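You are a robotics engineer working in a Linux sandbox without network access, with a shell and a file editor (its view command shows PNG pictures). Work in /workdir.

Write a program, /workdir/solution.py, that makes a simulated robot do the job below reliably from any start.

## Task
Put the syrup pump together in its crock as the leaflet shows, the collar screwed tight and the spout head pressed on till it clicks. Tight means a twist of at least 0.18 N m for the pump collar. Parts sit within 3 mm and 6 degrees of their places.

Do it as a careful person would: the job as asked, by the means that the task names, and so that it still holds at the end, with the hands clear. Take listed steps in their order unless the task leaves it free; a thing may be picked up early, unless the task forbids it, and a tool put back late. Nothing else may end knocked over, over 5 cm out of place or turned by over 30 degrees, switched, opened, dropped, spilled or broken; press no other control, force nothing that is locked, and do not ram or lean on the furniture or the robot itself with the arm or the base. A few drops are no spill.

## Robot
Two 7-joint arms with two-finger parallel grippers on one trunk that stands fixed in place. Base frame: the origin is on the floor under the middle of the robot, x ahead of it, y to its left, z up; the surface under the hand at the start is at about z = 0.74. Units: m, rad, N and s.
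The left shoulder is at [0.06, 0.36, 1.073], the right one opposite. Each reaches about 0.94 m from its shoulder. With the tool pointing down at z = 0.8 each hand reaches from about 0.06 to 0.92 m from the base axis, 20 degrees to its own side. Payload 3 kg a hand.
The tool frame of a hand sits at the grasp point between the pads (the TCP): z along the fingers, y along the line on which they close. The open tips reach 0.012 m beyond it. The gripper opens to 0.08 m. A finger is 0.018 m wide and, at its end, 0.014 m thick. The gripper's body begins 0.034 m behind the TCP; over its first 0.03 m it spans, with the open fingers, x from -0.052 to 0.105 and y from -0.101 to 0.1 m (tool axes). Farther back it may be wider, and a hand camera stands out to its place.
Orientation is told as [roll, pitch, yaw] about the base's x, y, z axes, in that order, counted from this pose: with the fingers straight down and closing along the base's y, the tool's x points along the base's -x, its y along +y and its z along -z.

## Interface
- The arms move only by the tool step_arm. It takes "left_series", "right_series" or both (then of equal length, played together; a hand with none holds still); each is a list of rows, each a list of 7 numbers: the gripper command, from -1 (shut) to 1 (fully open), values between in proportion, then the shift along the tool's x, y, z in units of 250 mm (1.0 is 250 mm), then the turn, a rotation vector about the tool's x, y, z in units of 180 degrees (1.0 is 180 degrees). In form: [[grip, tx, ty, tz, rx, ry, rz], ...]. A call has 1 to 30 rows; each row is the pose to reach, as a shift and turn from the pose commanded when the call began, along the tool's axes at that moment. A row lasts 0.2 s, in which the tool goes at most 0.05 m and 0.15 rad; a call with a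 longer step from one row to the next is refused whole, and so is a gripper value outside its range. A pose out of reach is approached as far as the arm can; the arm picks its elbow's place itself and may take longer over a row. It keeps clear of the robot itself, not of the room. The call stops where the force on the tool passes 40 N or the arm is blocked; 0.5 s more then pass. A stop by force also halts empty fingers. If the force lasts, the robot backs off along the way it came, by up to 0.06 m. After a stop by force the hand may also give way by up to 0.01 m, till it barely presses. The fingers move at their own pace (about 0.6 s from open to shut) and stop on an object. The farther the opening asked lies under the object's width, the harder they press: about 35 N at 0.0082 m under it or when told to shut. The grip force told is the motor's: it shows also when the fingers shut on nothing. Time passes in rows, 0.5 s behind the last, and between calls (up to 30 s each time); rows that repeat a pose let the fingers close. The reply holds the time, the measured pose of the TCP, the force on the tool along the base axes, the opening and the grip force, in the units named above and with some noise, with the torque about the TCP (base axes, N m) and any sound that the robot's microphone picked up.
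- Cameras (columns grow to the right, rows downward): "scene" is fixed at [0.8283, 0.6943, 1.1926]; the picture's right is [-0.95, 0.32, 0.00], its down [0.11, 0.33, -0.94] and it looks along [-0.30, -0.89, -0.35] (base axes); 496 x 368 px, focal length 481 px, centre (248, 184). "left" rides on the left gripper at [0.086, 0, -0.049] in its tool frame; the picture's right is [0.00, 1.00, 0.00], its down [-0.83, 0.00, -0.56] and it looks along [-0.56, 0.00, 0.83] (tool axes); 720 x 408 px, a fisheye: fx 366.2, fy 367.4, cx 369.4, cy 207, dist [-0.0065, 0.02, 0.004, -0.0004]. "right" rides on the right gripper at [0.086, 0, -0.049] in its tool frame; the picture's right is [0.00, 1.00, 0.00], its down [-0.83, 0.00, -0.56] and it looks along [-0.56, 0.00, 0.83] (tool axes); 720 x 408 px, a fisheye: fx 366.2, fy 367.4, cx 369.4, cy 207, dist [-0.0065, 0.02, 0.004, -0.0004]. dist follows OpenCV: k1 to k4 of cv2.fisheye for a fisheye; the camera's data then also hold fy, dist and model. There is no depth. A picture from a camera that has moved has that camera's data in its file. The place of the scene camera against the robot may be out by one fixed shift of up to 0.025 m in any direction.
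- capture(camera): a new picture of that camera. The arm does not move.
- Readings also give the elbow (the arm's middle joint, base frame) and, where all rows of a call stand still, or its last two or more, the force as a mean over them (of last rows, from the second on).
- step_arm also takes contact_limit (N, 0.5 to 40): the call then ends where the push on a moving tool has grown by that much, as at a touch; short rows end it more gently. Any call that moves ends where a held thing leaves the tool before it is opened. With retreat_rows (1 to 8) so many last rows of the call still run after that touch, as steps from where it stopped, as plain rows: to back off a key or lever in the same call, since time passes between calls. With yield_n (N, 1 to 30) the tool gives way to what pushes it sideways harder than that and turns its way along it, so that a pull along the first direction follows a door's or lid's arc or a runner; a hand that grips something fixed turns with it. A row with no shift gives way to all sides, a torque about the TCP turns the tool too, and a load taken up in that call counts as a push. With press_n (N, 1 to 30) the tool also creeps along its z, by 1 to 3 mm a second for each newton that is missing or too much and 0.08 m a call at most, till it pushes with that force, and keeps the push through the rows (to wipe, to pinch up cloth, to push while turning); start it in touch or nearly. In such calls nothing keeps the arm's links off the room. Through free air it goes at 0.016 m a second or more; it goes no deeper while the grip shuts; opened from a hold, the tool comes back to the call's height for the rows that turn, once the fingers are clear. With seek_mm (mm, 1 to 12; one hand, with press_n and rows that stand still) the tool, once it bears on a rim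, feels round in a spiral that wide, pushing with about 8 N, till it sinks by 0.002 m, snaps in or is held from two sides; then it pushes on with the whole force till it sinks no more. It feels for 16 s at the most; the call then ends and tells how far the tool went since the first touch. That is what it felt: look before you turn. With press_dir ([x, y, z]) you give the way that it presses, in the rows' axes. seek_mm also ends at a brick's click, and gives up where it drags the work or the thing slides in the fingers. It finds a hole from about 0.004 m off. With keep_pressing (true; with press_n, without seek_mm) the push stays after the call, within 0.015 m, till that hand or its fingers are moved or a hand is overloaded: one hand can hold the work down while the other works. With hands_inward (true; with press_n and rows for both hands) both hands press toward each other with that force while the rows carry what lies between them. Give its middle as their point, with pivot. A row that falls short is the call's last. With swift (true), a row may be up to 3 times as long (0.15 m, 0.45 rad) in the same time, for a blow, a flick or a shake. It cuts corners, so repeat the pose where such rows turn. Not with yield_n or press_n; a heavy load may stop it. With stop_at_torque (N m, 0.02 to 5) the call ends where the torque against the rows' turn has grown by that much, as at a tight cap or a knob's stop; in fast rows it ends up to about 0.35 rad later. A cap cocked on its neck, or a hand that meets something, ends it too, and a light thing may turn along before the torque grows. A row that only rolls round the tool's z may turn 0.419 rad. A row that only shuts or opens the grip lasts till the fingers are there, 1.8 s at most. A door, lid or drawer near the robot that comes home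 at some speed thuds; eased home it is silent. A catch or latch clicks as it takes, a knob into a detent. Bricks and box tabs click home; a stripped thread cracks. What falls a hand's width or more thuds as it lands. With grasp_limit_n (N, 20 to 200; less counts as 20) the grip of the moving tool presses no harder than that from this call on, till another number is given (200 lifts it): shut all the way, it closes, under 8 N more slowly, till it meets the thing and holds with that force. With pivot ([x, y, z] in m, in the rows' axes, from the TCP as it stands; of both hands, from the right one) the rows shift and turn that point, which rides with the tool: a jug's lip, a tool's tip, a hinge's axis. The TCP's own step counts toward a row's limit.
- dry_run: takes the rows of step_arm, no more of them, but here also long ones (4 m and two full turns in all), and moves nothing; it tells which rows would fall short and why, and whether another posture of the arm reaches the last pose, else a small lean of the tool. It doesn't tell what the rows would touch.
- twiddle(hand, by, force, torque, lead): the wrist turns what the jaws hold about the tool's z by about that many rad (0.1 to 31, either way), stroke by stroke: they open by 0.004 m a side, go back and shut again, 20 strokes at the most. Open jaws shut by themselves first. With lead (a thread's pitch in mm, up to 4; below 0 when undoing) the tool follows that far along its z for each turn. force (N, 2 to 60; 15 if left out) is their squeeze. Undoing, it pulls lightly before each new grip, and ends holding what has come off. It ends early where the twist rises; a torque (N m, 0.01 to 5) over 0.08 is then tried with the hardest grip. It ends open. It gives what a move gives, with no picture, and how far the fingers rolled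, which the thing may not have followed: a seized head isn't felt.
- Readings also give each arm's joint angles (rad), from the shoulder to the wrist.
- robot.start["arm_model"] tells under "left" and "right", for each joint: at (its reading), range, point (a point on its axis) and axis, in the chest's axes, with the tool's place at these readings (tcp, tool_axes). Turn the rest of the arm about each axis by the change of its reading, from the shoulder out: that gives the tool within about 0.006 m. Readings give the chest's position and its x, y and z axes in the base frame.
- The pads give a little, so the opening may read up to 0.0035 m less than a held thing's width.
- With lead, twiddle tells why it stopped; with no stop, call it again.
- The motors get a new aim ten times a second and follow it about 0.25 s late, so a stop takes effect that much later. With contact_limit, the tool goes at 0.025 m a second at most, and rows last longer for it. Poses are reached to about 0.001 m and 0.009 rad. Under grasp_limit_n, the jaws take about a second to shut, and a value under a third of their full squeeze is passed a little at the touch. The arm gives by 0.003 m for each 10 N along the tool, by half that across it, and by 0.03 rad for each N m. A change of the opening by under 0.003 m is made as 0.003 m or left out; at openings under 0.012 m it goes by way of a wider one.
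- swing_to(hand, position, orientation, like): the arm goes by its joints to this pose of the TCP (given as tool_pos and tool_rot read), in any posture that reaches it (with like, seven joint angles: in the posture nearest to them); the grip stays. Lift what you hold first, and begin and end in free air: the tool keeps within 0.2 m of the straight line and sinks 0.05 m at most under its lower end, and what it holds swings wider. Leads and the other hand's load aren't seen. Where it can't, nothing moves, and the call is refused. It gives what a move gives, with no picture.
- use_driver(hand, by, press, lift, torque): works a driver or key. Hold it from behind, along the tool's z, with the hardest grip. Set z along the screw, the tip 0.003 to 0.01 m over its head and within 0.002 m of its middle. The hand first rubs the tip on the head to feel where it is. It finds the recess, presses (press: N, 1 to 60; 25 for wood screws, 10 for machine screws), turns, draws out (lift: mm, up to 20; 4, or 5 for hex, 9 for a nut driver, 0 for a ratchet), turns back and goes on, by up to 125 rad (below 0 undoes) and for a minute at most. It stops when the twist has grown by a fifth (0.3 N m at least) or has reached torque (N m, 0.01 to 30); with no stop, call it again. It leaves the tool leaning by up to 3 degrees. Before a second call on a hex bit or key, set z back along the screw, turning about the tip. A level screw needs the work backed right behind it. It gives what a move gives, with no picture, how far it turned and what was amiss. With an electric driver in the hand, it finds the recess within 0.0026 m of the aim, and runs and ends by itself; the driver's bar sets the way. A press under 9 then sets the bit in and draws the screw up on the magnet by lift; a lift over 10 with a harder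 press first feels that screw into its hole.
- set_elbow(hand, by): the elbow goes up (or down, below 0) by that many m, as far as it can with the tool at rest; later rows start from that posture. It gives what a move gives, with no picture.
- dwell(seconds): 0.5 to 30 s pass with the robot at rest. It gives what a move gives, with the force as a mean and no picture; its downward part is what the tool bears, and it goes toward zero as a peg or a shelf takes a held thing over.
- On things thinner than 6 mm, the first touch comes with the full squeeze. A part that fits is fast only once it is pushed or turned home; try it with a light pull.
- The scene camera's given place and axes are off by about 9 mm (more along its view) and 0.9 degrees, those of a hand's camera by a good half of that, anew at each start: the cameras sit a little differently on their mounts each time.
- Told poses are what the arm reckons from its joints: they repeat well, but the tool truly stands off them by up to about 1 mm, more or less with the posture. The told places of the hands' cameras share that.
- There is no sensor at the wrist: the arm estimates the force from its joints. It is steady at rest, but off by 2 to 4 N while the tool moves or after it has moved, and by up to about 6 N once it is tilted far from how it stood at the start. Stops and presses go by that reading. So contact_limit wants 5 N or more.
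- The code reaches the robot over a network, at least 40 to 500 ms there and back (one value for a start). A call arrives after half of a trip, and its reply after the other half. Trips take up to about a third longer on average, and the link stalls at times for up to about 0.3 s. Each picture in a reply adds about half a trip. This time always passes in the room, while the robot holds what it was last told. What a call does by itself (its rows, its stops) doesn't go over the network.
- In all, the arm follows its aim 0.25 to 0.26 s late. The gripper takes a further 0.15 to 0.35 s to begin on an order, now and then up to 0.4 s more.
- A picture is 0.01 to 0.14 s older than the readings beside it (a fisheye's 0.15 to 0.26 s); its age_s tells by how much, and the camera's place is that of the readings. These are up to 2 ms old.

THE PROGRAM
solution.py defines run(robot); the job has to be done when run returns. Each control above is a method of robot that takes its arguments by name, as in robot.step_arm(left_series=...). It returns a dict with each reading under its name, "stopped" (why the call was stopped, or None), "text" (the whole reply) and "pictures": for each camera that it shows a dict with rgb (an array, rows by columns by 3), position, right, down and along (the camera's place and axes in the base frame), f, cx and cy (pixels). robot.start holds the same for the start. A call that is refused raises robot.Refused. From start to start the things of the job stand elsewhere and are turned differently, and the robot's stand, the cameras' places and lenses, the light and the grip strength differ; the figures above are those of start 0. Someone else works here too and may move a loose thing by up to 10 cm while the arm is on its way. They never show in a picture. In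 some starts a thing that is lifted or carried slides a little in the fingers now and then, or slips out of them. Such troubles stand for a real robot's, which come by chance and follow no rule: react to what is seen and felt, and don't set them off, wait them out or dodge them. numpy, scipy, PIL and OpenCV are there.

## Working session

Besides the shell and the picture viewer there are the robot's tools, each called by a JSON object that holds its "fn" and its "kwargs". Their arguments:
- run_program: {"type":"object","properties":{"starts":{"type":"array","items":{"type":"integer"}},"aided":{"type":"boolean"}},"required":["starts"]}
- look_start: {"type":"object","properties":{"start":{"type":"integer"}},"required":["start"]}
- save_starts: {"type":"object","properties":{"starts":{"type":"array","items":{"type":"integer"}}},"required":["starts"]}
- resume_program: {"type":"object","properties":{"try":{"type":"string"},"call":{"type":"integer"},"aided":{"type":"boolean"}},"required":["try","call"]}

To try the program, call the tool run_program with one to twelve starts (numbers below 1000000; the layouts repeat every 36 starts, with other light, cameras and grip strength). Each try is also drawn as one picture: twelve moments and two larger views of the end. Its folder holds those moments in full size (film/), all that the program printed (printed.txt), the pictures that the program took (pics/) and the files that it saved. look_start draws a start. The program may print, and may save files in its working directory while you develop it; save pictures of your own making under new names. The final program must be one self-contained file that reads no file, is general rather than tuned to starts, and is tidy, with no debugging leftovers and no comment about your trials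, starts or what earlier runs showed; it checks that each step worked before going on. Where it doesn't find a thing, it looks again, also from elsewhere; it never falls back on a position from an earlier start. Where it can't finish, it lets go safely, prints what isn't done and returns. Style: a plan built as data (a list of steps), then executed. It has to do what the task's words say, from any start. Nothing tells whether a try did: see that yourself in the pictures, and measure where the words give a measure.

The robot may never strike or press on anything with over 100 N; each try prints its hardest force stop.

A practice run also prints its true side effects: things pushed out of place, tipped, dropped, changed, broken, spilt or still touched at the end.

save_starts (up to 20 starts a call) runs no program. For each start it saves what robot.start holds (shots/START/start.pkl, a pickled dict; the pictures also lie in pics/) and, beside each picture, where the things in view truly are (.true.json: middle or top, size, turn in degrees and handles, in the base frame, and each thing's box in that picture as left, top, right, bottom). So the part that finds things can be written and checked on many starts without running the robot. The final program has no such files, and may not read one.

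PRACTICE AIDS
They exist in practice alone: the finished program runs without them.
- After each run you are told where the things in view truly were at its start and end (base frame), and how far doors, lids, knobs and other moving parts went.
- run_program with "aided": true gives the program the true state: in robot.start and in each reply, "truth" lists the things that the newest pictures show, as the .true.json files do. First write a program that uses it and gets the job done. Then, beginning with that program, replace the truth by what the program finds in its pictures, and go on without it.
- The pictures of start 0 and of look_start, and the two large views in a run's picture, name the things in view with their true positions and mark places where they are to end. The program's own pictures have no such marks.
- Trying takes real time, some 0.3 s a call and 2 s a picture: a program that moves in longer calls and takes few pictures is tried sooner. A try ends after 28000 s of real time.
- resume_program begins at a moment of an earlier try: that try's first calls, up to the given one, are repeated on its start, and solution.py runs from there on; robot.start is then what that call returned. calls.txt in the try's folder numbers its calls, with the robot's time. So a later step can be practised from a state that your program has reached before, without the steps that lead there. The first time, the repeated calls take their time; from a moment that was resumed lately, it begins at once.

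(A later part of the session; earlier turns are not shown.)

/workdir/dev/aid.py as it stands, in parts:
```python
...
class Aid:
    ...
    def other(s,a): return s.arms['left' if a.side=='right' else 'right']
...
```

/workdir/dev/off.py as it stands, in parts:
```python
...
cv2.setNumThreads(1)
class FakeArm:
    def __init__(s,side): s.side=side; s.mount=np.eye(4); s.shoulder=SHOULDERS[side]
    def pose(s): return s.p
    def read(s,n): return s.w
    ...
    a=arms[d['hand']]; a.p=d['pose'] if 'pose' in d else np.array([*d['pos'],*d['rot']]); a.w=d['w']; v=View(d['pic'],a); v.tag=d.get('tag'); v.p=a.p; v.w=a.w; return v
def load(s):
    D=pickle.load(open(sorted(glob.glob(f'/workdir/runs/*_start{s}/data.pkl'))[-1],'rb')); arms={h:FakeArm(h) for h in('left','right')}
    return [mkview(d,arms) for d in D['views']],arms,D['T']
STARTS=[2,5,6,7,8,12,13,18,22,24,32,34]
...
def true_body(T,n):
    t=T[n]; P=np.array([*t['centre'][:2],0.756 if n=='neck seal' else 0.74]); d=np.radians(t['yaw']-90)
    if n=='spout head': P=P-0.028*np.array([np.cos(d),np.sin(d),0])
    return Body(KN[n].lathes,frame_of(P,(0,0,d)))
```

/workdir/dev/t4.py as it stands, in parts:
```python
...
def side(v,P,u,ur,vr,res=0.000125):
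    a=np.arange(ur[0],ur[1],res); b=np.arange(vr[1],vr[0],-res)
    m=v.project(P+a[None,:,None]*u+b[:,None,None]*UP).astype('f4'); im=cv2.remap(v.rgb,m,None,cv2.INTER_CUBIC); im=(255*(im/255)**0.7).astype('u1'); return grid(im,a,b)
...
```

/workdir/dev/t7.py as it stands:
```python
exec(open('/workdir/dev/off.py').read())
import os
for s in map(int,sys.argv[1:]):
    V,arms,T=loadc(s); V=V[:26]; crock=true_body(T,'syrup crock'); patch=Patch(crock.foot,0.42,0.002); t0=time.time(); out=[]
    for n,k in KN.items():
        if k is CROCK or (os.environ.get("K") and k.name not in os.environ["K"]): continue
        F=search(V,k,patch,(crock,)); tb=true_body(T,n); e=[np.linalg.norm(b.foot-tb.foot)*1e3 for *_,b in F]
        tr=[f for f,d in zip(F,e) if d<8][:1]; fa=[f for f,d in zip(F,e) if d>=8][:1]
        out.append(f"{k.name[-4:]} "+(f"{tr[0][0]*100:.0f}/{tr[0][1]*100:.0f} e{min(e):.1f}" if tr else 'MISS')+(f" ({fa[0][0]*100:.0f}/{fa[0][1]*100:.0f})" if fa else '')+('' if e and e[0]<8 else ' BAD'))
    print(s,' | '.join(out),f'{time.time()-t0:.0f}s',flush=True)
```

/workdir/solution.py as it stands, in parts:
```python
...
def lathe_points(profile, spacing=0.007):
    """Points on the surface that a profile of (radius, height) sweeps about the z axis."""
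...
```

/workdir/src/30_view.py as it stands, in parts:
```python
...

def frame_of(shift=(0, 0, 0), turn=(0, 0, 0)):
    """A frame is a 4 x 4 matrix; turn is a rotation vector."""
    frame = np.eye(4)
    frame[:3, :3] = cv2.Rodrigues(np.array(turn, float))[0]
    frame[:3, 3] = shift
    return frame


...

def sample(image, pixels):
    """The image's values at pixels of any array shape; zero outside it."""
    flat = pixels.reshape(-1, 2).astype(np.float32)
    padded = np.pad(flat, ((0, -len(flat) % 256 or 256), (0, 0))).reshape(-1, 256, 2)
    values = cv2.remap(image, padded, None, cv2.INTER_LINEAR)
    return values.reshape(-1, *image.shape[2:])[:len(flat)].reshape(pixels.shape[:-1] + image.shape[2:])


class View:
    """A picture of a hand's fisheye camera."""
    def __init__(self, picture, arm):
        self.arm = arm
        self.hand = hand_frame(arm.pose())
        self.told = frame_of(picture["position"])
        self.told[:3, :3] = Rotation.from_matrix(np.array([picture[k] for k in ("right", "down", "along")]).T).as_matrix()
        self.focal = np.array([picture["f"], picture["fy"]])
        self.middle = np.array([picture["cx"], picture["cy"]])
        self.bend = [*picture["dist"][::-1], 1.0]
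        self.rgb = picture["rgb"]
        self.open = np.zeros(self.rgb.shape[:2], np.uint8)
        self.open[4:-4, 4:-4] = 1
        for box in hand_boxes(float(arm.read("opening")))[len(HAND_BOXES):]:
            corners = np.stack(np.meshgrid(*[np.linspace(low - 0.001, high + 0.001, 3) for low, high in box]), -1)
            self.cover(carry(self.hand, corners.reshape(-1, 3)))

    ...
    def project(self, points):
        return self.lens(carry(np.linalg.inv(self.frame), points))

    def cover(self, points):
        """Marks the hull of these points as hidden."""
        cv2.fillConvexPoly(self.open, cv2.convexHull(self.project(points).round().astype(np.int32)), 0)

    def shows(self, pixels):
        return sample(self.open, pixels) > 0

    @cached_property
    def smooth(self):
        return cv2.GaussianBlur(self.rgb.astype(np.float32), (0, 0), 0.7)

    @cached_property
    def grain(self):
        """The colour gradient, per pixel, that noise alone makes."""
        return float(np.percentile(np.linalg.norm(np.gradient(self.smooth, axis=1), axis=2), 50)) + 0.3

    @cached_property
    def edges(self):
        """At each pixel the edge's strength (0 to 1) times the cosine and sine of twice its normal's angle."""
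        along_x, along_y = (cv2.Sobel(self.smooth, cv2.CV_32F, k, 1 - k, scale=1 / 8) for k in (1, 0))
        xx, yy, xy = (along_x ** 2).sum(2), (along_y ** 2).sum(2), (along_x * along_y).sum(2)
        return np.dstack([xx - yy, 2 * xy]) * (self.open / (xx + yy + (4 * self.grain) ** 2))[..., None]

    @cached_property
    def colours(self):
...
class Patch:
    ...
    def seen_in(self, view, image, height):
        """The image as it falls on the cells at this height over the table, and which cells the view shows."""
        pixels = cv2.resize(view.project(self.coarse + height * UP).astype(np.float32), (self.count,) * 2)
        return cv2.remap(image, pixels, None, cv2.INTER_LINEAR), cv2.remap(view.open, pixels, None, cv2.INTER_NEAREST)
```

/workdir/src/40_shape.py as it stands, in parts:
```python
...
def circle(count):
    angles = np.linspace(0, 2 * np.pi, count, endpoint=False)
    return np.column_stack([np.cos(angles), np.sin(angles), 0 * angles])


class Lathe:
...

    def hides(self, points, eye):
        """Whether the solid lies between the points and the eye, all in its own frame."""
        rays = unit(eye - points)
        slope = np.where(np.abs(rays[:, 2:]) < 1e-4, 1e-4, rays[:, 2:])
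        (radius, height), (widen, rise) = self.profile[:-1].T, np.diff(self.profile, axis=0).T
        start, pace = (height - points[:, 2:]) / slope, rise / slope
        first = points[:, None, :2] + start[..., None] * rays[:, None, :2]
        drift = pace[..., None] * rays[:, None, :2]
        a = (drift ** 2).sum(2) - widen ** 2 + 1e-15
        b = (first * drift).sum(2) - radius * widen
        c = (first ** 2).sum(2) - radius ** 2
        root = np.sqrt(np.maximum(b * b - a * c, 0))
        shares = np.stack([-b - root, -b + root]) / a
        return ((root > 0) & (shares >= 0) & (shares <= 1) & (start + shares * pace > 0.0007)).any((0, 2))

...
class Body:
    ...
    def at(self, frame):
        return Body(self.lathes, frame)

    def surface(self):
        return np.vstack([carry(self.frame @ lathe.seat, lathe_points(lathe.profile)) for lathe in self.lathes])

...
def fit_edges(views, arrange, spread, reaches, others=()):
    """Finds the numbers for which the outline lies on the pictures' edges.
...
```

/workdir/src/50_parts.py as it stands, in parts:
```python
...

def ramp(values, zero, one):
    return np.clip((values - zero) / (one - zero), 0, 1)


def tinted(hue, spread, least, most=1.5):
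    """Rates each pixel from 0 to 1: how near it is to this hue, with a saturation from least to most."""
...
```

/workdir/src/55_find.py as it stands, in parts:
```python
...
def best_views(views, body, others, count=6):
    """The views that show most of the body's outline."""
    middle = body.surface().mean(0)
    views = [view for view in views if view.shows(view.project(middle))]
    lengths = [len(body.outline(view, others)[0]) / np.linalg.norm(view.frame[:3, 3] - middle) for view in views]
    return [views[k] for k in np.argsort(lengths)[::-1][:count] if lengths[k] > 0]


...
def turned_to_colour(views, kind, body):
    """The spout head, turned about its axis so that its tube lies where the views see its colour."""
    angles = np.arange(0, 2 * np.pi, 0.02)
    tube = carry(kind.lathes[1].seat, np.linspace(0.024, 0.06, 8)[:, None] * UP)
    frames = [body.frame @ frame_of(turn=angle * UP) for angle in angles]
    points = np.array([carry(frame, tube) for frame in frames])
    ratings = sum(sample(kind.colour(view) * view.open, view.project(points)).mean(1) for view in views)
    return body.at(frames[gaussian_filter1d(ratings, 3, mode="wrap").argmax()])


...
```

View /workdir/pics/a.png

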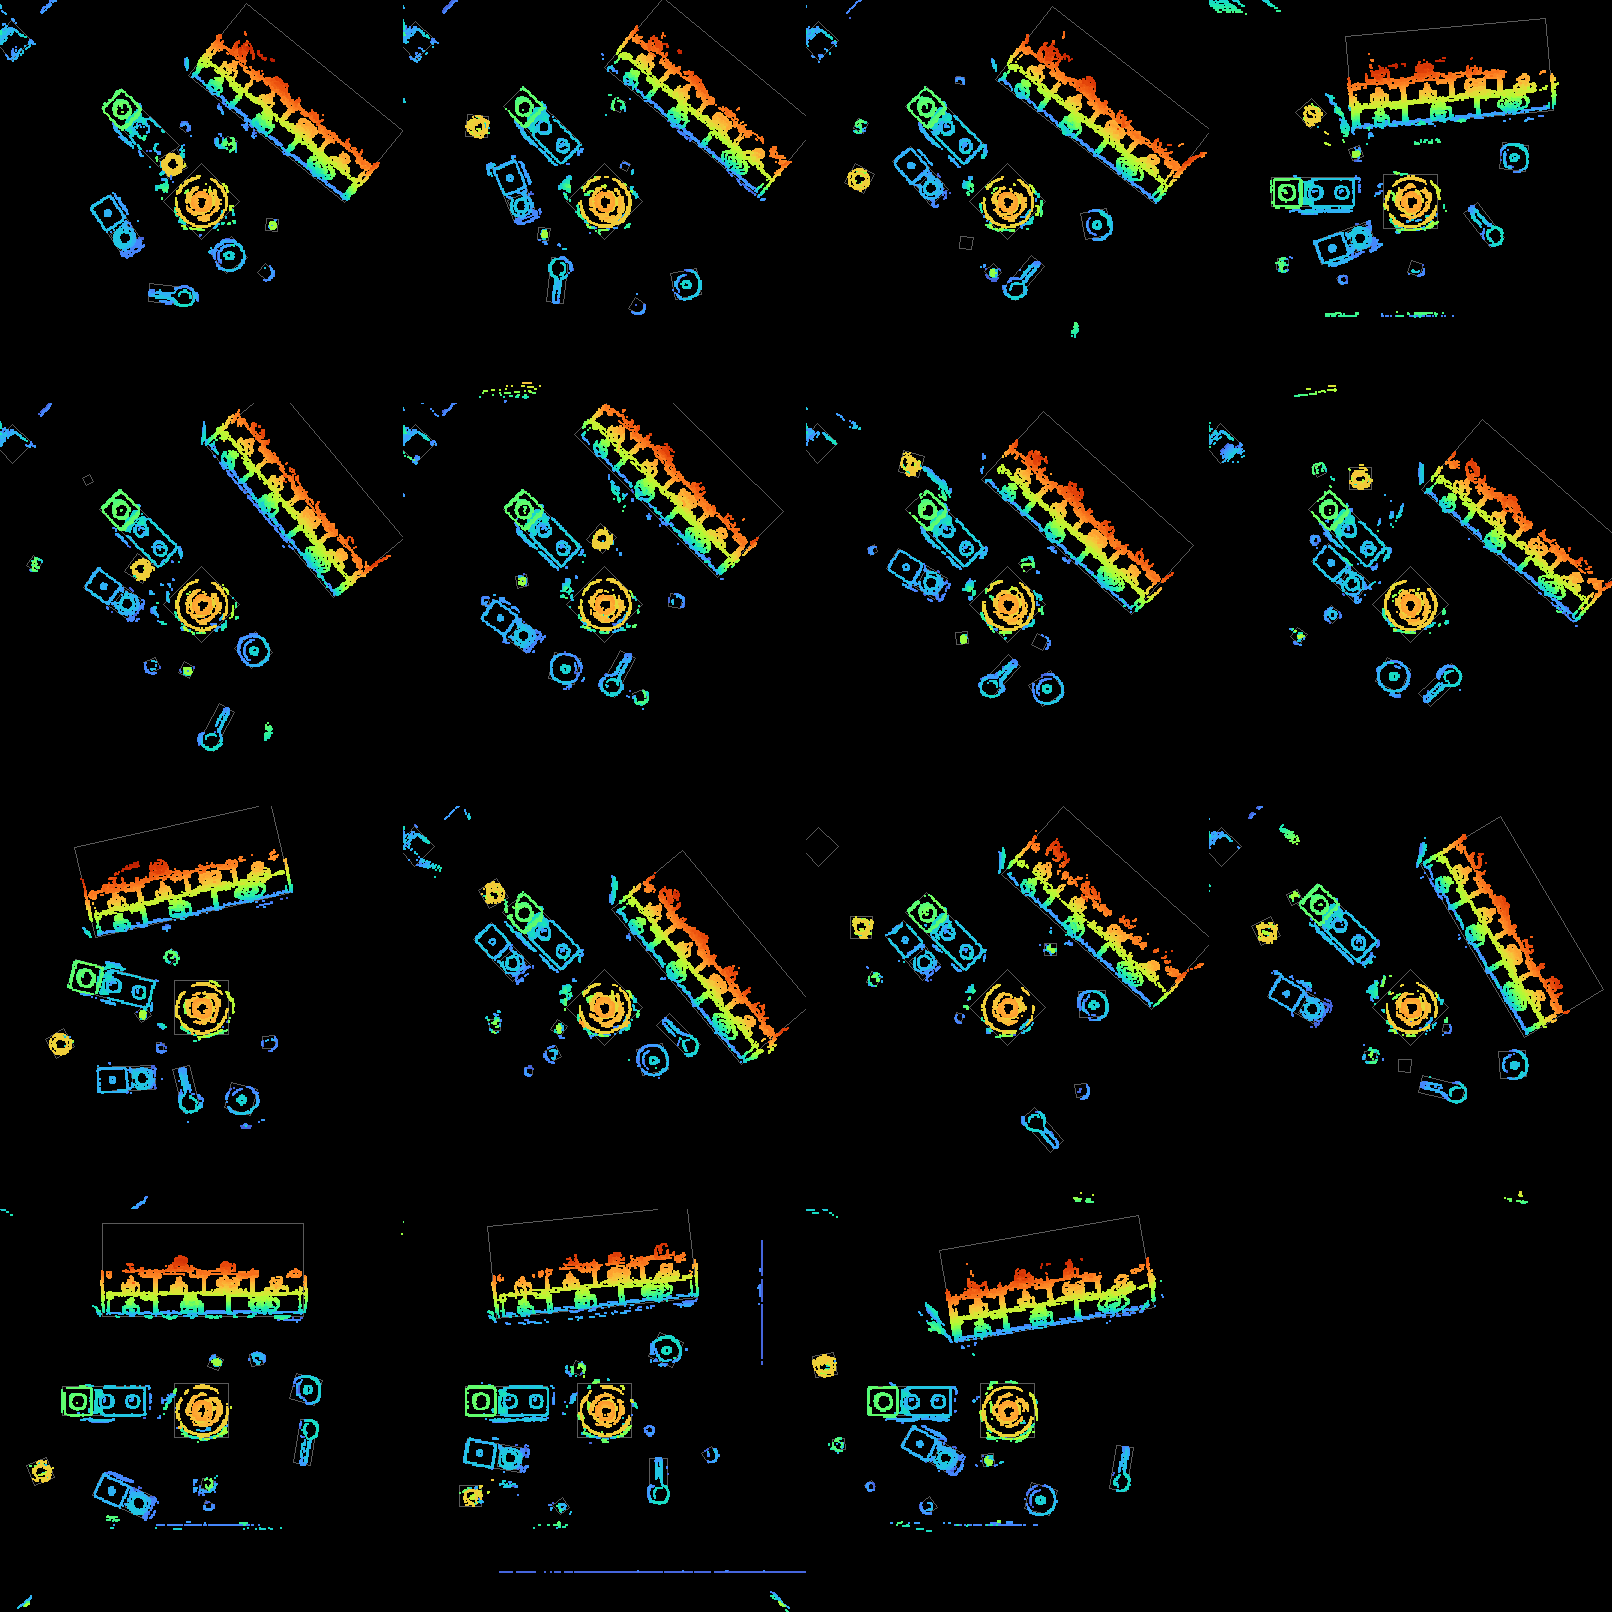

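```bash
cd /workdir && mkdir -p old && cp -r src old/src1 && cp dev/off.py old/off1.py && cat > src/00_head.py <<'E'
"""Assembles the syrup pump in its crock, in the order that the leaflet shows."""
from dataclasses import dataclass
from functools import cached_property

import cv2
import numpy as np
from numpy.linalg import inv, norm
from scipy import ndimage
from scipy.spatial import cKDTree
from scipy.spatial.transform import Rotation

UP = np.array([0.0, 0.0, 1.0])
TABLE_Z = 0.74


class Trouble(Exception):
    """Something didn't go as planned."""
E
cat > src/05_frames.py <<'E'
# ---------------------------------------------------------------- frames


def frame_of(shift=(0, 0, 0), turn=(0, 0, 0)):
    """A frame is a 4 x 4 matrix; turn is a rotation vector."""
    frame = np.eye(4)
    frame[:3, :3] = cv2.Rodrigues(np.array(turn, float))[0]
    frame[:3, 3] = shift
    return frame


def frame_with(origin, axes):
    return frame_of(origin, Rotation.from_matrix(np.transpose(axes)).as_rotvec())


def hand_frame(point, yaw=0.0, pitch=0.0, roll=0.0):
    """The tool frame at a point. Without angles the fingers point down and the camera is on the far side."""
    return frame_with(point, Rotation.from_euler("xyz", [roll, pitch, yaw]).apply(np.diag([-1.0, 1.0, -1.0])))


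def raised(frame, by):
    return frame_of(by * UP) @ frame


def carry(frame, points):
    return points @ frame[:3, :3].T + frame[:3, 3]


def difference(start, end):
    """The shift, in base axes, and the turn, in the start's axes, that lead from one frame to the other."""
    return end[:3, 3] - start[:3, 3], Rotation.from_matrix(start[:3, :3].T @ end[:3, :3]).as_rotvec()


def unit(vectors):
    return vectors / (norm(vectors, axis=-1, keepdims=True) + 1e-12)


def wrap(angle):
    return (angle + np.pi) % (2 * np.pi) - np.pi


def bearing(vector):
    return np.arctan2(vector[1], vector[0])


def ramp(values, zero, one):
    return np.clip((values - zero) / (one - zero), 0, 1)
E
cat > src/10_arm.py <<'E'
# ---------------------------------------------------------------- arms

TRAVEL_Z = 1.10
STRAIGHT_ELBOW = 0.45
TOUCH = 6.0


class Chain:
    """An arm's joints. The third is kept at zero, which keeps the elbow up."""

    def __init__(self, model, chest):
        self.at = np.array(model["at"])
        self.low, self.high = np.array(model["range"]).T
        self.low[3] = STRAIGHT_ELBOW
        self.points = carry(chest, np.array(model["point"]))
        self.axes = unit(np.array(model["axis"])) @ chest[:3, :3].T
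        self.tool = chest @ frame_with(model["tcp"], model["tool_axes"])

    def place(self, angles):
        """For each row of angles: the joints' points, their axes, and the tool frame."""
        moved, joint = np.tile(np.eye(4), (2, len(angles), 1, 1))
        points, axes = [], []
        for point, axis, turns in zip(self.points, self.axes, (angles - self.at).T):
            points.append(moved[:, :3, :3] @ point + moved[:, :3, 3])
            axes.append(moved[:, :3, :3] @ axis)
            joint[:, :3, :3] = Rotation.from_rotvec(turns[:, None] * axis).as_matrix()
            joint[:, :3, 3] = point - joint[:, :3, :3] @ point
            moved = moved @ joint
        return np.stack(points, 1), np.stack(axes, 1), moved @ self.tool

    def solve(self, frames):
        """For each tool frame: the joint angles, and how far the tightest of them is from its end (-1 if out of reach)."""
        angles = np.tile([0.0, 0.3, 0.0, 1.6, 0.0, 1.3, 0.0], (len(frames), 1))
        for _ in range(14):
            points, axes, tool = self.place(angles)
            miss = np.hstack([frames[:, :3, 3] - tool[:, :3, 3], 0.3 * (frames[:, :3, 2] - tool[:, :3, 2])])
            slopes = np.dstack([np.cross(axes, tool[:, None, :3, 3] - points), 0.3 * np.cross(axes, tool[:, None, :3, 2])])
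            slopes[:, [2, 6]] = 0
            change = np.linalg.solve(slopes @ slopes.transpose(0, 2, 1) + 1e-4 * np.eye(7), slopes @ miss[..., None])[..., 0]
            angles = np.clip(angles + 0.5 * change / np.maximum(np.abs(change).max(1, keepdims=True), 0.5), self.low, self.high)
        now, wanted = tool[:, :3, 0], frames[:, :3, 0]
        roll = np.arctan2((np.cross(now, wanted) * axes[:, 6]).sum(1), (now * wanted).sum(1))
        middle = (self.low[6] + self.high[6]) / 2
        angles[:, 6] = middle + wrap(roll - middle)
        slack = np.minimum(angles - self.low, self.high - angles).min(1)
        return angles, np.where(norm(miss, axis=1) < 0.001, slack, -1.0)


class Link:
    """Calls the robot and keeps its newest readings."""

    def __init__(self, robot):
        self.robot = robot
        self.readings = dict(robot.start)

    def call(self, control, **arguments):
        try:
            reply = getattr(self.robot, control)(**arguments)
        except self.robot.Refused as refusal:
            raise Trouble(f"{control} was refused: {refusal}") from refusal
        self.readings.update(reply)
        return reply


class Arm:
    """Moves one hand to tool frames given in the base frame."""

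    def __init__(self, link, side):
        self.link, self.side = link, side
        chest = frame_with(link.readings["chest position"], link.readings["chest axes"])
        self.chain = Chain(link.readings["arm_model"][side], chest)
        self.shoulder = self.chain.points[0]
        self.outward = np.sign(self.shoulder[1])
        self.grip = 1.0
        self.mount = np.eye(4)  # where the camera truly sits, from where it is told to

    def read(self, name):
        return np.array(self.link.readings[f"{self.side}_{name}"], float)

    @property
    def frame(self):
        return hand_frame(self.read("tool_pos"), *self.read("tool_rot")[::-1])

    @property
    def opening(self):
        return float(self.read("opening"))

    def play(self, steps, **options):
        """Plays shifts and turns along the tool's axes, one pair a row."""
        rows = [[self.grip, *map(float, np.divide(shift, 0.25)), *map(float, np.divide(turn, np.pi))] for shift, turn in steps]
        return self.link.call("step_arm", **{f"{self.side}_series": rows}, **options)

    def hold(self, rows=2, **options):
        return self.play([(np.zeros(3), np.zeros(3))] * rows, **options)

    def jaws(self, width, rows=2, **options):
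        self.grip = float(np.clip(width / 0.04 - 1, -1, 1))
        return self.hold(rows, **options)

    def move(self, goal, step=0.035, **options):
        """Goes straight toward the goal. Returns why it didn't get there, or None."""
        start = self.frame
        shift, turn = difference(start, goal)
        count = int(min(30, np.ceil(max(norm(shift) / step, norm(turn) / 0.12, 1))))
        shares = np.arange(1, count + 1) / count
        stopped = self.play([(share * shift @ start[:3, :3], share * turn) for share in shares], **options)["stopped"]
        shift, turn = difference(self.frame, goal)
        return stopped or ("it fell short" if norm(shift) > 0.008 or norm(turn) > 0.06 else None)

    def go(self, goal, **options):
        stopped = self.move(goal, **options)
        if stopped:
            raise Trouble(f"the {self.side} arm stopped: {stopped}")

    def creep(self, goal):
        """Goes to a goal nearby with care; friction in the joints makes the repeats necessary."""
        for _ in range(3):
            self.go(goal, step=0.01)
            if norm(difference(self.frame, goal)[0]) < 0.0003:
                break

    def feel(self, goal):
        """Goes toward the goal till something is in the way, and returns how far is left."""
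        left = norm(difference(self.frame, goal)[0])
        for _ in range(6):
            stopped = self.move(goal, step=0.005, contact_limit=TOUCH)
            before, left = left, norm(difference(self.frame, goal)[0])
            if not stopped or left > before - 0.001:
                break
        return left

    def nearest_in_reach(self, frame):
        """The frame, drawn toward the shoulder as far as it has to be, and the joint angles for it."""
        inward = unit((self.shoulder - frame[:3, 3]) * [1, 1, 0])
        frames = np.array([frame_of(by * inward) @ frame for by in np.arange(0, 0.4, 0.01)])
        angles, slack = self.chain.solve(frames)
        best = np.minimum(slack, 0.35).argmax()
        return frames[best], angles[best]

    def overhead(self, frame):
        return self.nearest_in_reach(raised(frame, max(TRAVEL_Z - frame[2, 3], 0)))

    def rise(self):
        if self.frame[2, 3] < TRAVEL_Z - 0.03:
            self.go(self.overhead(self.frame)[0])

    def travel(self, goal):
        """Rises, swings over the things on the table, and comes down to the goal."""
        self.rise()
        above, angles = self.overhead(goal)
        roll_pitch_yaw = Rotation.from_matrix(above[:3, :3] @ hand_frame(np.zeros(3))[:3, :3]).as_euler("xyz")
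        reply = self.link.call("swing_to", hand=self.side, position=above[:3, 3].tolist(),
                               orientation=roll_pitch_yaw.tolist(), like=angles.tolist())
        if reply["stopped"]:
            raise Trouble(f"the {self.side} arm stopped: {reply['stopped']}")
        if norm(difference(self.frame, goal)[0]) > 0.002:
            self.go(goal)

    def park(self):
        place = np.array([0.38, 0.5 * self.outward, TRAVEL_Z + 0.02])
        if norm(self.frame[:3, 3] - place) > 0.03:
            self.travel(hand_frame(place))
E
cat > src/20_space.py <<'E'
# ---------------------------------------------------------------- room for the hand

# The hand without its fingers, as boxes in the tool frame: (x0, x1, y0, y1, z0, z1).
HAND_BOXES = [
    (-0.021, 0.021, -0.104, 0.104, -0.125, -0.034),  # body
    (-0.053, -0.020, -0.018, 0.018, -0.090, -0.039),  # box on its back
    (0.070, 0.110, -0.018, 0.018, -0.087, -0.042),  # camera
    (0.020, 0.080, -0.009, 0.009, -0.102, -0.062),  # camera's stalk
    (-0.046, 0.046, -0.046, 0.046, -0.280, -0.090),  # wrist
    (-0.028, 0.028, 0.030, 0.096, -0.162, -0.110),  # wrist's handle
]
ARM_RADIUS = 0.068


def hand_boxes(opening):
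    half = opening / 2
    fingers = [(-0.009, 0.009, half, half + 0.015, -0.008, 0.012), (-0.011, 0.011, half + 0.004, half + 0.027, -0.034, -0.008)]
    fingers += [(x0, x1, -y1, -y0, z0, z1) for x0, x1, y0, y1, z0, z1 in fingers]
    return np.array(HAND_BOXES + fingers).reshape(-1, 3, 2)


def headroom(frame, opening):
    """How far each box of the hand is over the table."""
    return frame[2, 3] + (hand_boxes(opening) * frame[2, :3, None]).min(2).sum(1) - TABLE_Z


def gaps(frame, joints, opening, points):
    """Each point's distance from hand and forearm; below zero inside them."""
    boxes, local = hand_boxes(opening), carry(inv(frame), points)
    result = np.full(len(points), 0.03)
    near = (np.abs(local[:, :2]) < 0.14).all(1) & (local[:, 2] < 0.04)
    outside = np.maximum(boxes[:, :, 0] - local[near, None], local[near, None] - boxes[:, :, 1])
    result[near] = (norm(np.maximum(outside, 0), axis=2) + np.minimum(outside.max(2), 0)).min(1)
    wrist, limb = joints[5], joints[3] - joints[5]
    along = np.clip((points - wrist) @ limb / (limb @ limb), 0, 1)
    return np.minimum(result, norm(points - wrist - along[:, None] * limb, axis=1) - ARM_RADIUS)


def columns(points):
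    """The points, thinned, with the room under them filled: the hand comes from above."""
    filled = np.vstack([points - depth * UP for depth in np.arange(0, 0.3, 0.03)])
    filled = filled[filled[:, 2] > TABLE_Z + 0.002]
    return filled[np.unique((filled / [0.004, 0.004, 0.008]).astype(int), axis=0, return_index=True)[1]]


def crowding(frame, joints, opening, points):
    """Zero with room to spare, about 1 where the hand grazes something, and more where it would hit it."""
    pressed = ramp(gaps(frame, joints, opening, points), 0.02, -0.005) ** 3
    worst = np.sort(pressed)[-12:]
    return worst.sum() / 6 + 0.002 * pressed.sum() + 2 * ramp(headroom(frame, opening)[:len(HAND_BOXES)].min(), 0.02, 0.0) ** 2
E
python3 - <<'P'
import re
p='/workdir/src/30_view.py'; s=open(p).read()
a=s.index('def frame_of'); b=s.index('def sample'); s=s[:a]+s[b:]
s=s.replace('hand_frame(arm.pose())','arm.frame').replace('''frame_of(picture["position"])
        self.told[:3, :3] = Rotation.from_matrix(np.array([picture[k] for k in ("right", "down", "along")]).T).as_matrix()''','''frame_with(picture["position"], [picture[axis] for axis in ("right", "down", "along")])''').replace('float(arm.read("opening"))','arm.opening')
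open(p,'w').write(s)
p='/workdir/src/40_shape.py'; s=open(p).read()
s=s.replace('''    def hides(self, points, eye):
        """Whether''','''    @cached_property
    def surface(self):
        rings = []
        for start, end in zip(self.profile, self.profile[1:]):
            for radius, height in np.linspace(start, end, int(norm(end - start) / 0.005) + 2):
                rings.append(radius * circle(int(2 * np.pi * radius / 0.005) + 4) + height * UP)
        return np.vstack(rings)

    def hides(self, points, eye):
        """Whether''').replace('lathe_points(lathe.profile)','lathe.surface')
open(p,'w').write(s)
p='/workdir/src/50_parts.py'; s=open(p).read()
s=s.replace('''def ramp(values, zero, one):
    return np.clip((values - zero) / (one - zero), 0, 1)


''','')
open(p,'w').write(s)
import glob
for p in glob.glob('/workdir/src/[345]*.py'):
    s=open(p).read().replace('np.linalg.norm','norm').replace('np.linalg.inv','inv').replace('gaussian_filter1d','ndimage.gaussian_filter1d'); open(p,'w').write(s)
p='/workdir/dev/off.py'; s=open(p).read()
a=s.index('class FakeArm'); b=s.index('def load(s)')
s=s[:a]+'''class FakeLink:
    def __init__(s,k=0): s.readings=pickle.load(open(f'/workdir/shots/{k}/start.pkl','rb'))
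def FakeArm(side): return Arm(FakeLink(),side)
def mkview(d,arms):
    h=d['hand']; a=arms[h]; p=d['pose'] if 'pose' in d else np.array([*d['pos'],*d['rot']]); a.link.readings.update({h+'_tool_pos':p[:3],h+'_tool_rot':p[3:],h+'_opening':d['w']}); v=View(d['pic'],a); v.tag=d.get('tag'); v.p=p; v.w=d['w']; v.d=d; return v
'''+s[b:]
open(p,'w').write(s)
P
cat >> src/55_find.py <<'E'


def agreed_edges(views, patch):
    """The points over the patch at which the views see the same edge, and how well they agree (0 to 1)."""
    images = [np.log(view.smooth.mean(2) + 20) for view in views]
    points, scores = [], []
    for height in np.arange(0, 0.28, 0.004):
        total = np.zeros((2, patch.count, patch.count), np.float32)
        count = total[0] + 5
        for view, image in zip(views, images):
            level, shown = patch.seen_in(view, image, height)
            shown = cv2.erode(shown, None)
            slope = np.array([cv2.Sobel(level, cv2.CV_32F, k, 1 - k, scale=1 / 8) for k in (1, 0)])
            total += slope * (shown / np.sqrt((slope ** 2).sum(0) + 0.015 ** 2))
            count += shown
        score = cv2.GaussianBlur((total ** 2).sum(0) / count ** 2, (0, 0), 0.8)
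        if height == 0:
            score *= 1.15  # soft shadows suit any height; give them to the table
        points.append(patch.points[score > 0.17] + height * UP)
        scores.append(score[score > 0.17])
    return np.vstack(points), np.concatenate(scores)


def standing_points(views, patch):
    """Points on whatever stands on the patch: the best edge along each line of sight, in lumps that reach the table."""
    points, scores = agreed_edges(views, patch)
    wins, seen = np.zeros((2, len(points)))
    for view in views:
        pixels = view.project(points)
        shown = view.shows(pixels)
        cells = tuple(pixels[shown].round().astype(int).T[::-1])
        best = np.zeros(view.open.shape, np.float32)
        np.maximum.at(best, cells, scores[shown])
        wins[shown] += scores[shown] >= 0.93 * cv2.dilate(best, None)[cells]
        seen += shown
    points = points[(wins >= np.maximum(0.55 * seen, 4)) & (points[:, 2] > TABLE_Z + 0.002)]
    cells = ((points - patch.points[0, 0]) / [0.012, 0.012, 0.02]).astype(int).T
    filled = np.zeros(cells.max(1, initial=0) + 1)
    filled[tuple(cells)] = 1
    lumps = ndimage.label(filled, np.ones((3, 3, 3)))[0][tuple(cells)]
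    return points[np.isin(lumps, lumps[points[:, 2] < TABLE_Z + 0.06]) & (np.bincount(lumps)[lumps] >= 25)]
E
cat > dev/t14.py <<'E'
exec(open('/workdir/dev/off.py').read())
for side in('left','right'):
    a=FakeArm(side); c=a.chain
    ang,sl=c.solve(a.frame[None]); print(side,ang,sl,a.read('joint angles'))
    rng=np.random.default_rng(0); Q=rng.uniform([-1.2,-0.8,0,0.7,-1,0.3,c.low[6]],[1.2,1.2,0,2.8,1,2.4,c.high[6]],(3000,7)); F=c.place(Q)[2]; m=(F[:,2,2]<-0.5)&(F[:,0,3]>0.25); Q=Q[m];F=F[m]
    t=time.time(); ang,sl=c.solve(F); print(len(Q),time.time()-t,(sl>0).mean(),(np.abs(ang-Q).max(1)<0.02).mean()); print(Q[sl<0][:5])
V,arms,T=load(32)
for v in V[::3]:
    q=np.array(v.d['q']); print(v.arm.side,(v.arm.chain.place(q[None])[2][0,:3,3]-v.hand[:3,3])*1e3,q)
E
python3 dev/t14.py; python3 dev/t7.py 24
```

```text
left [[ 0.4678 -0.1602  0.      2.1094 -0.001   1.1908  0.4702]] [0.9275] [ 0.374 -0.162  0.089  2.11   0.016  1.19   0.457]
1526 0.05697751045227051 1.0 0.9986893840104849
[]
right [[ 0.1707 -0.4448  0.      2.4017  0.0001  1.1846  0.1706]] [0.6351] [ 0.075 -0.447  0.084  2.402  0.04   1.185  0.136]
1526 0.05512285232543945 1.0 0.9986893840104849
[]
left [-0.1778  0.2953 -0.2477] [0.009 0.23  0.276 1.662 0.079 1.735 0.286]
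right [ 0.5366 -0.1086  0.2782] [0.691 0.307 0.063 1.613 0.283 1.562 0.702]
right [-0.5596  0.1639 -0.4738] [0.817 0.744 0.164 0.949 0.255 1.721 0.958]
right [0.4776 0.1265 0.0241] [ 0.918  1.03   0.211  0.518 -0.148  1.609 -0.496]
right [-0.28   -0.0684  0.0542] [ 0.951  0.944  0.07   0.97  -0.023  1.237 -0.513]
left [-0.1331 -0.67    0.0805] [-0.251 -0.145 -0.07   2.168 -0.145  1.548 -0.286]
left [ 0.2935 -0.2545  0.4732] [-0.047 -0.223  0.087  2.246  0.035  1.562  0.028]
left [-0.2069 -0.1791  0.1485] [ 0.209 -0.278 -0.066  2.431 -0.026  0.986 -0.478]
left [-0.2502 -0.2002  0.0589] [ 0.051 -0.066  0.089  2.559  0.017  0.649 -0.515]
24 seal 91/87 e0.6 | rrel 93/72 e1.0 (40/18) | ball 83/49 e1.0 | ring 56/60 e0.7 (25/29) | nger 71/86 e0.8 | ring 89/88 e0.5 (22/32) | llar 79/92 e0.7 (42/31) | head 82/76 e0.9 (42/15) 5s
```

```bash
cd /workdir && cat > dev/t1.py <<'E'
exec(open('/workdir/dev/off.py').read())
M=pickle.load(open('/workdir/dev/mounts.pkl','rb')); E={}
for s in STARTS[int(sys.argv[1])::2]+[21,29,11][int(sys.argv[1])::2]:
    V,arms,T=load(s); V=V[:26]
    for h,a in arms.items():
      cal=[v for v in V if v.arm is a and v.tag=='calib']; sur=[v for v in V if v.arm is a and v.tag in('survey','first')]; b0=true_body(T,'syrup crock'); b0=b0.at(frame_of([.003,-.003,0])@b0.frame)
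      for name,vs in (('cal6',cal),('high+sur',cal[:3]+sur),('all',cal+sur),('low+sur',cal[3:]+sur)):
        def arrange(n):
            a.mount=frame_of(n[2:5],n[5:]); return b0.at(frame_of([n[0],n[1],0])@b0.frame)
        b,sh=fit_edges(vs,arrange,np.array([.01,.01]+[.004]*3+[.008]*3)/3,(24,16,10,6,4,2,2))
        v=cal[4]; Q=carry(v.hand,np.array([[0,0,0.0],[0,0,0.06],[0,0,0.12]])); q=carry(inv(v.told@M[s][0][h]),Q); e=(carry(v.frame,q)-Q)@v.hand[:3,:3]
        E.setdefault(name,[]).append(np.r_[e.ravel()*1e3,sh])
for k,e in E.items(): print(k,'\n',np.mean(e,0).round(2),'\n',np.std(e,0).round(2),'\n',np.abs(e).max(0).round(2))
E
python3 dev/t1.py 0 > /tmp/a0 & python3 dev/t1.py 1; wait; cat /tmp/a0
```

```text
cal6 
 [ 0.25 -0.21 -0.69  0.22 -0.21 -0.7   0.19 -0.2  -0.7   0.73] 
 [0.45 0.52 0.89 0.39 0.4  0.89 0.36 0.31 0.89 0.08] 
 [1.01 1.18 1.81 0.87 1.04 1.81 0.73 0.9  1.81 0.81]
high+sur 
 [-0.11 -0.33 -0.87 -0.02 -0.28 -0.87  0.07 -0.24 -0.87  0.75] 
 [0.63 0.8  0.86 0.56 0.64 0.86 0.49 0.48 0.86 0.07] 
 [1.13 1.89 2.16 0.89 1.52 2.16 0.87 1.15 2.16 0.83]
all 
 [ 0.16 -0.24 -0.7   0.18 -0.21 -0.7   0.21 -0.18 -0.7   0.72] 
 [0.44 0.48 0.91 0.39 0.39 0.91 0.36 0.31 0.91 0.07] 
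 [0.79 1.11 1.83 0.75 0.98 1.83 0.76 0.85 1.83 0.8 ]
low+sur 
 [ 0.14 -0.32 -0.67  0.23 -0.24 -0.67  0.32 -0.17 -0.67  0.72] 
 [0.4  0.46 0.94 0.37 0.39 0.94 0.35 0.35 0.94 0.07] 
 [0.75 1.24 1.69 0.81 1.06 1.69 0.87 0.88 1.69 0.81]
cal6 
 [ 0.2  -0.48 -1.01  0.22 -0.39 -1.02  0.24 -0.29 -1.02  0.74] 
 [0.28 0.39 0.77 0.22 0.32 0.77 0.18 0.27 0.77 0.06] 
 [0.69 1.22 2.45 0.62 0.99 2.45 0.56 0.76 2.45 0.83]
high+sur 
 [-0.17 -0.23 -0.95 -0.05 -0.2  -0.95  0.06 -0.17 -0.95  0.76] 
 [0.57 0.68 0.75 0.44 0.54 0.75 0.33 0.41 0.75 0.05] 
 [1.34 1.75 2.19 0.86 1.37 2.19 0.68 1.   2.19 0.83]
all 
 [ 0.06 -0.43 -0.92  0.14 -0.36 -0.92  0.21 -0.28 -0.92  0.73] 
 [0.22 0.35 0.76 0.18 0.31 0.76 0.17 0.27 0.76 0.06] 
 [0.46 1.15 2.34 0.46 0.97 2.34 0.48 0.8  2.34 0.81]
low+sur 
 [ 0.02 -0.42 -0.98  0.15 -0.37 -0.98  0.27 -0.32 -0.98  0.71] 
 [0.3  0.33 0.73 0.24 0.29 0.73 0.2  0.26 0.73 0.06] 
 [0.52 1.01 2.29 0.58 0.86 2.29 0.63 0.74 2.29 0.81]
```

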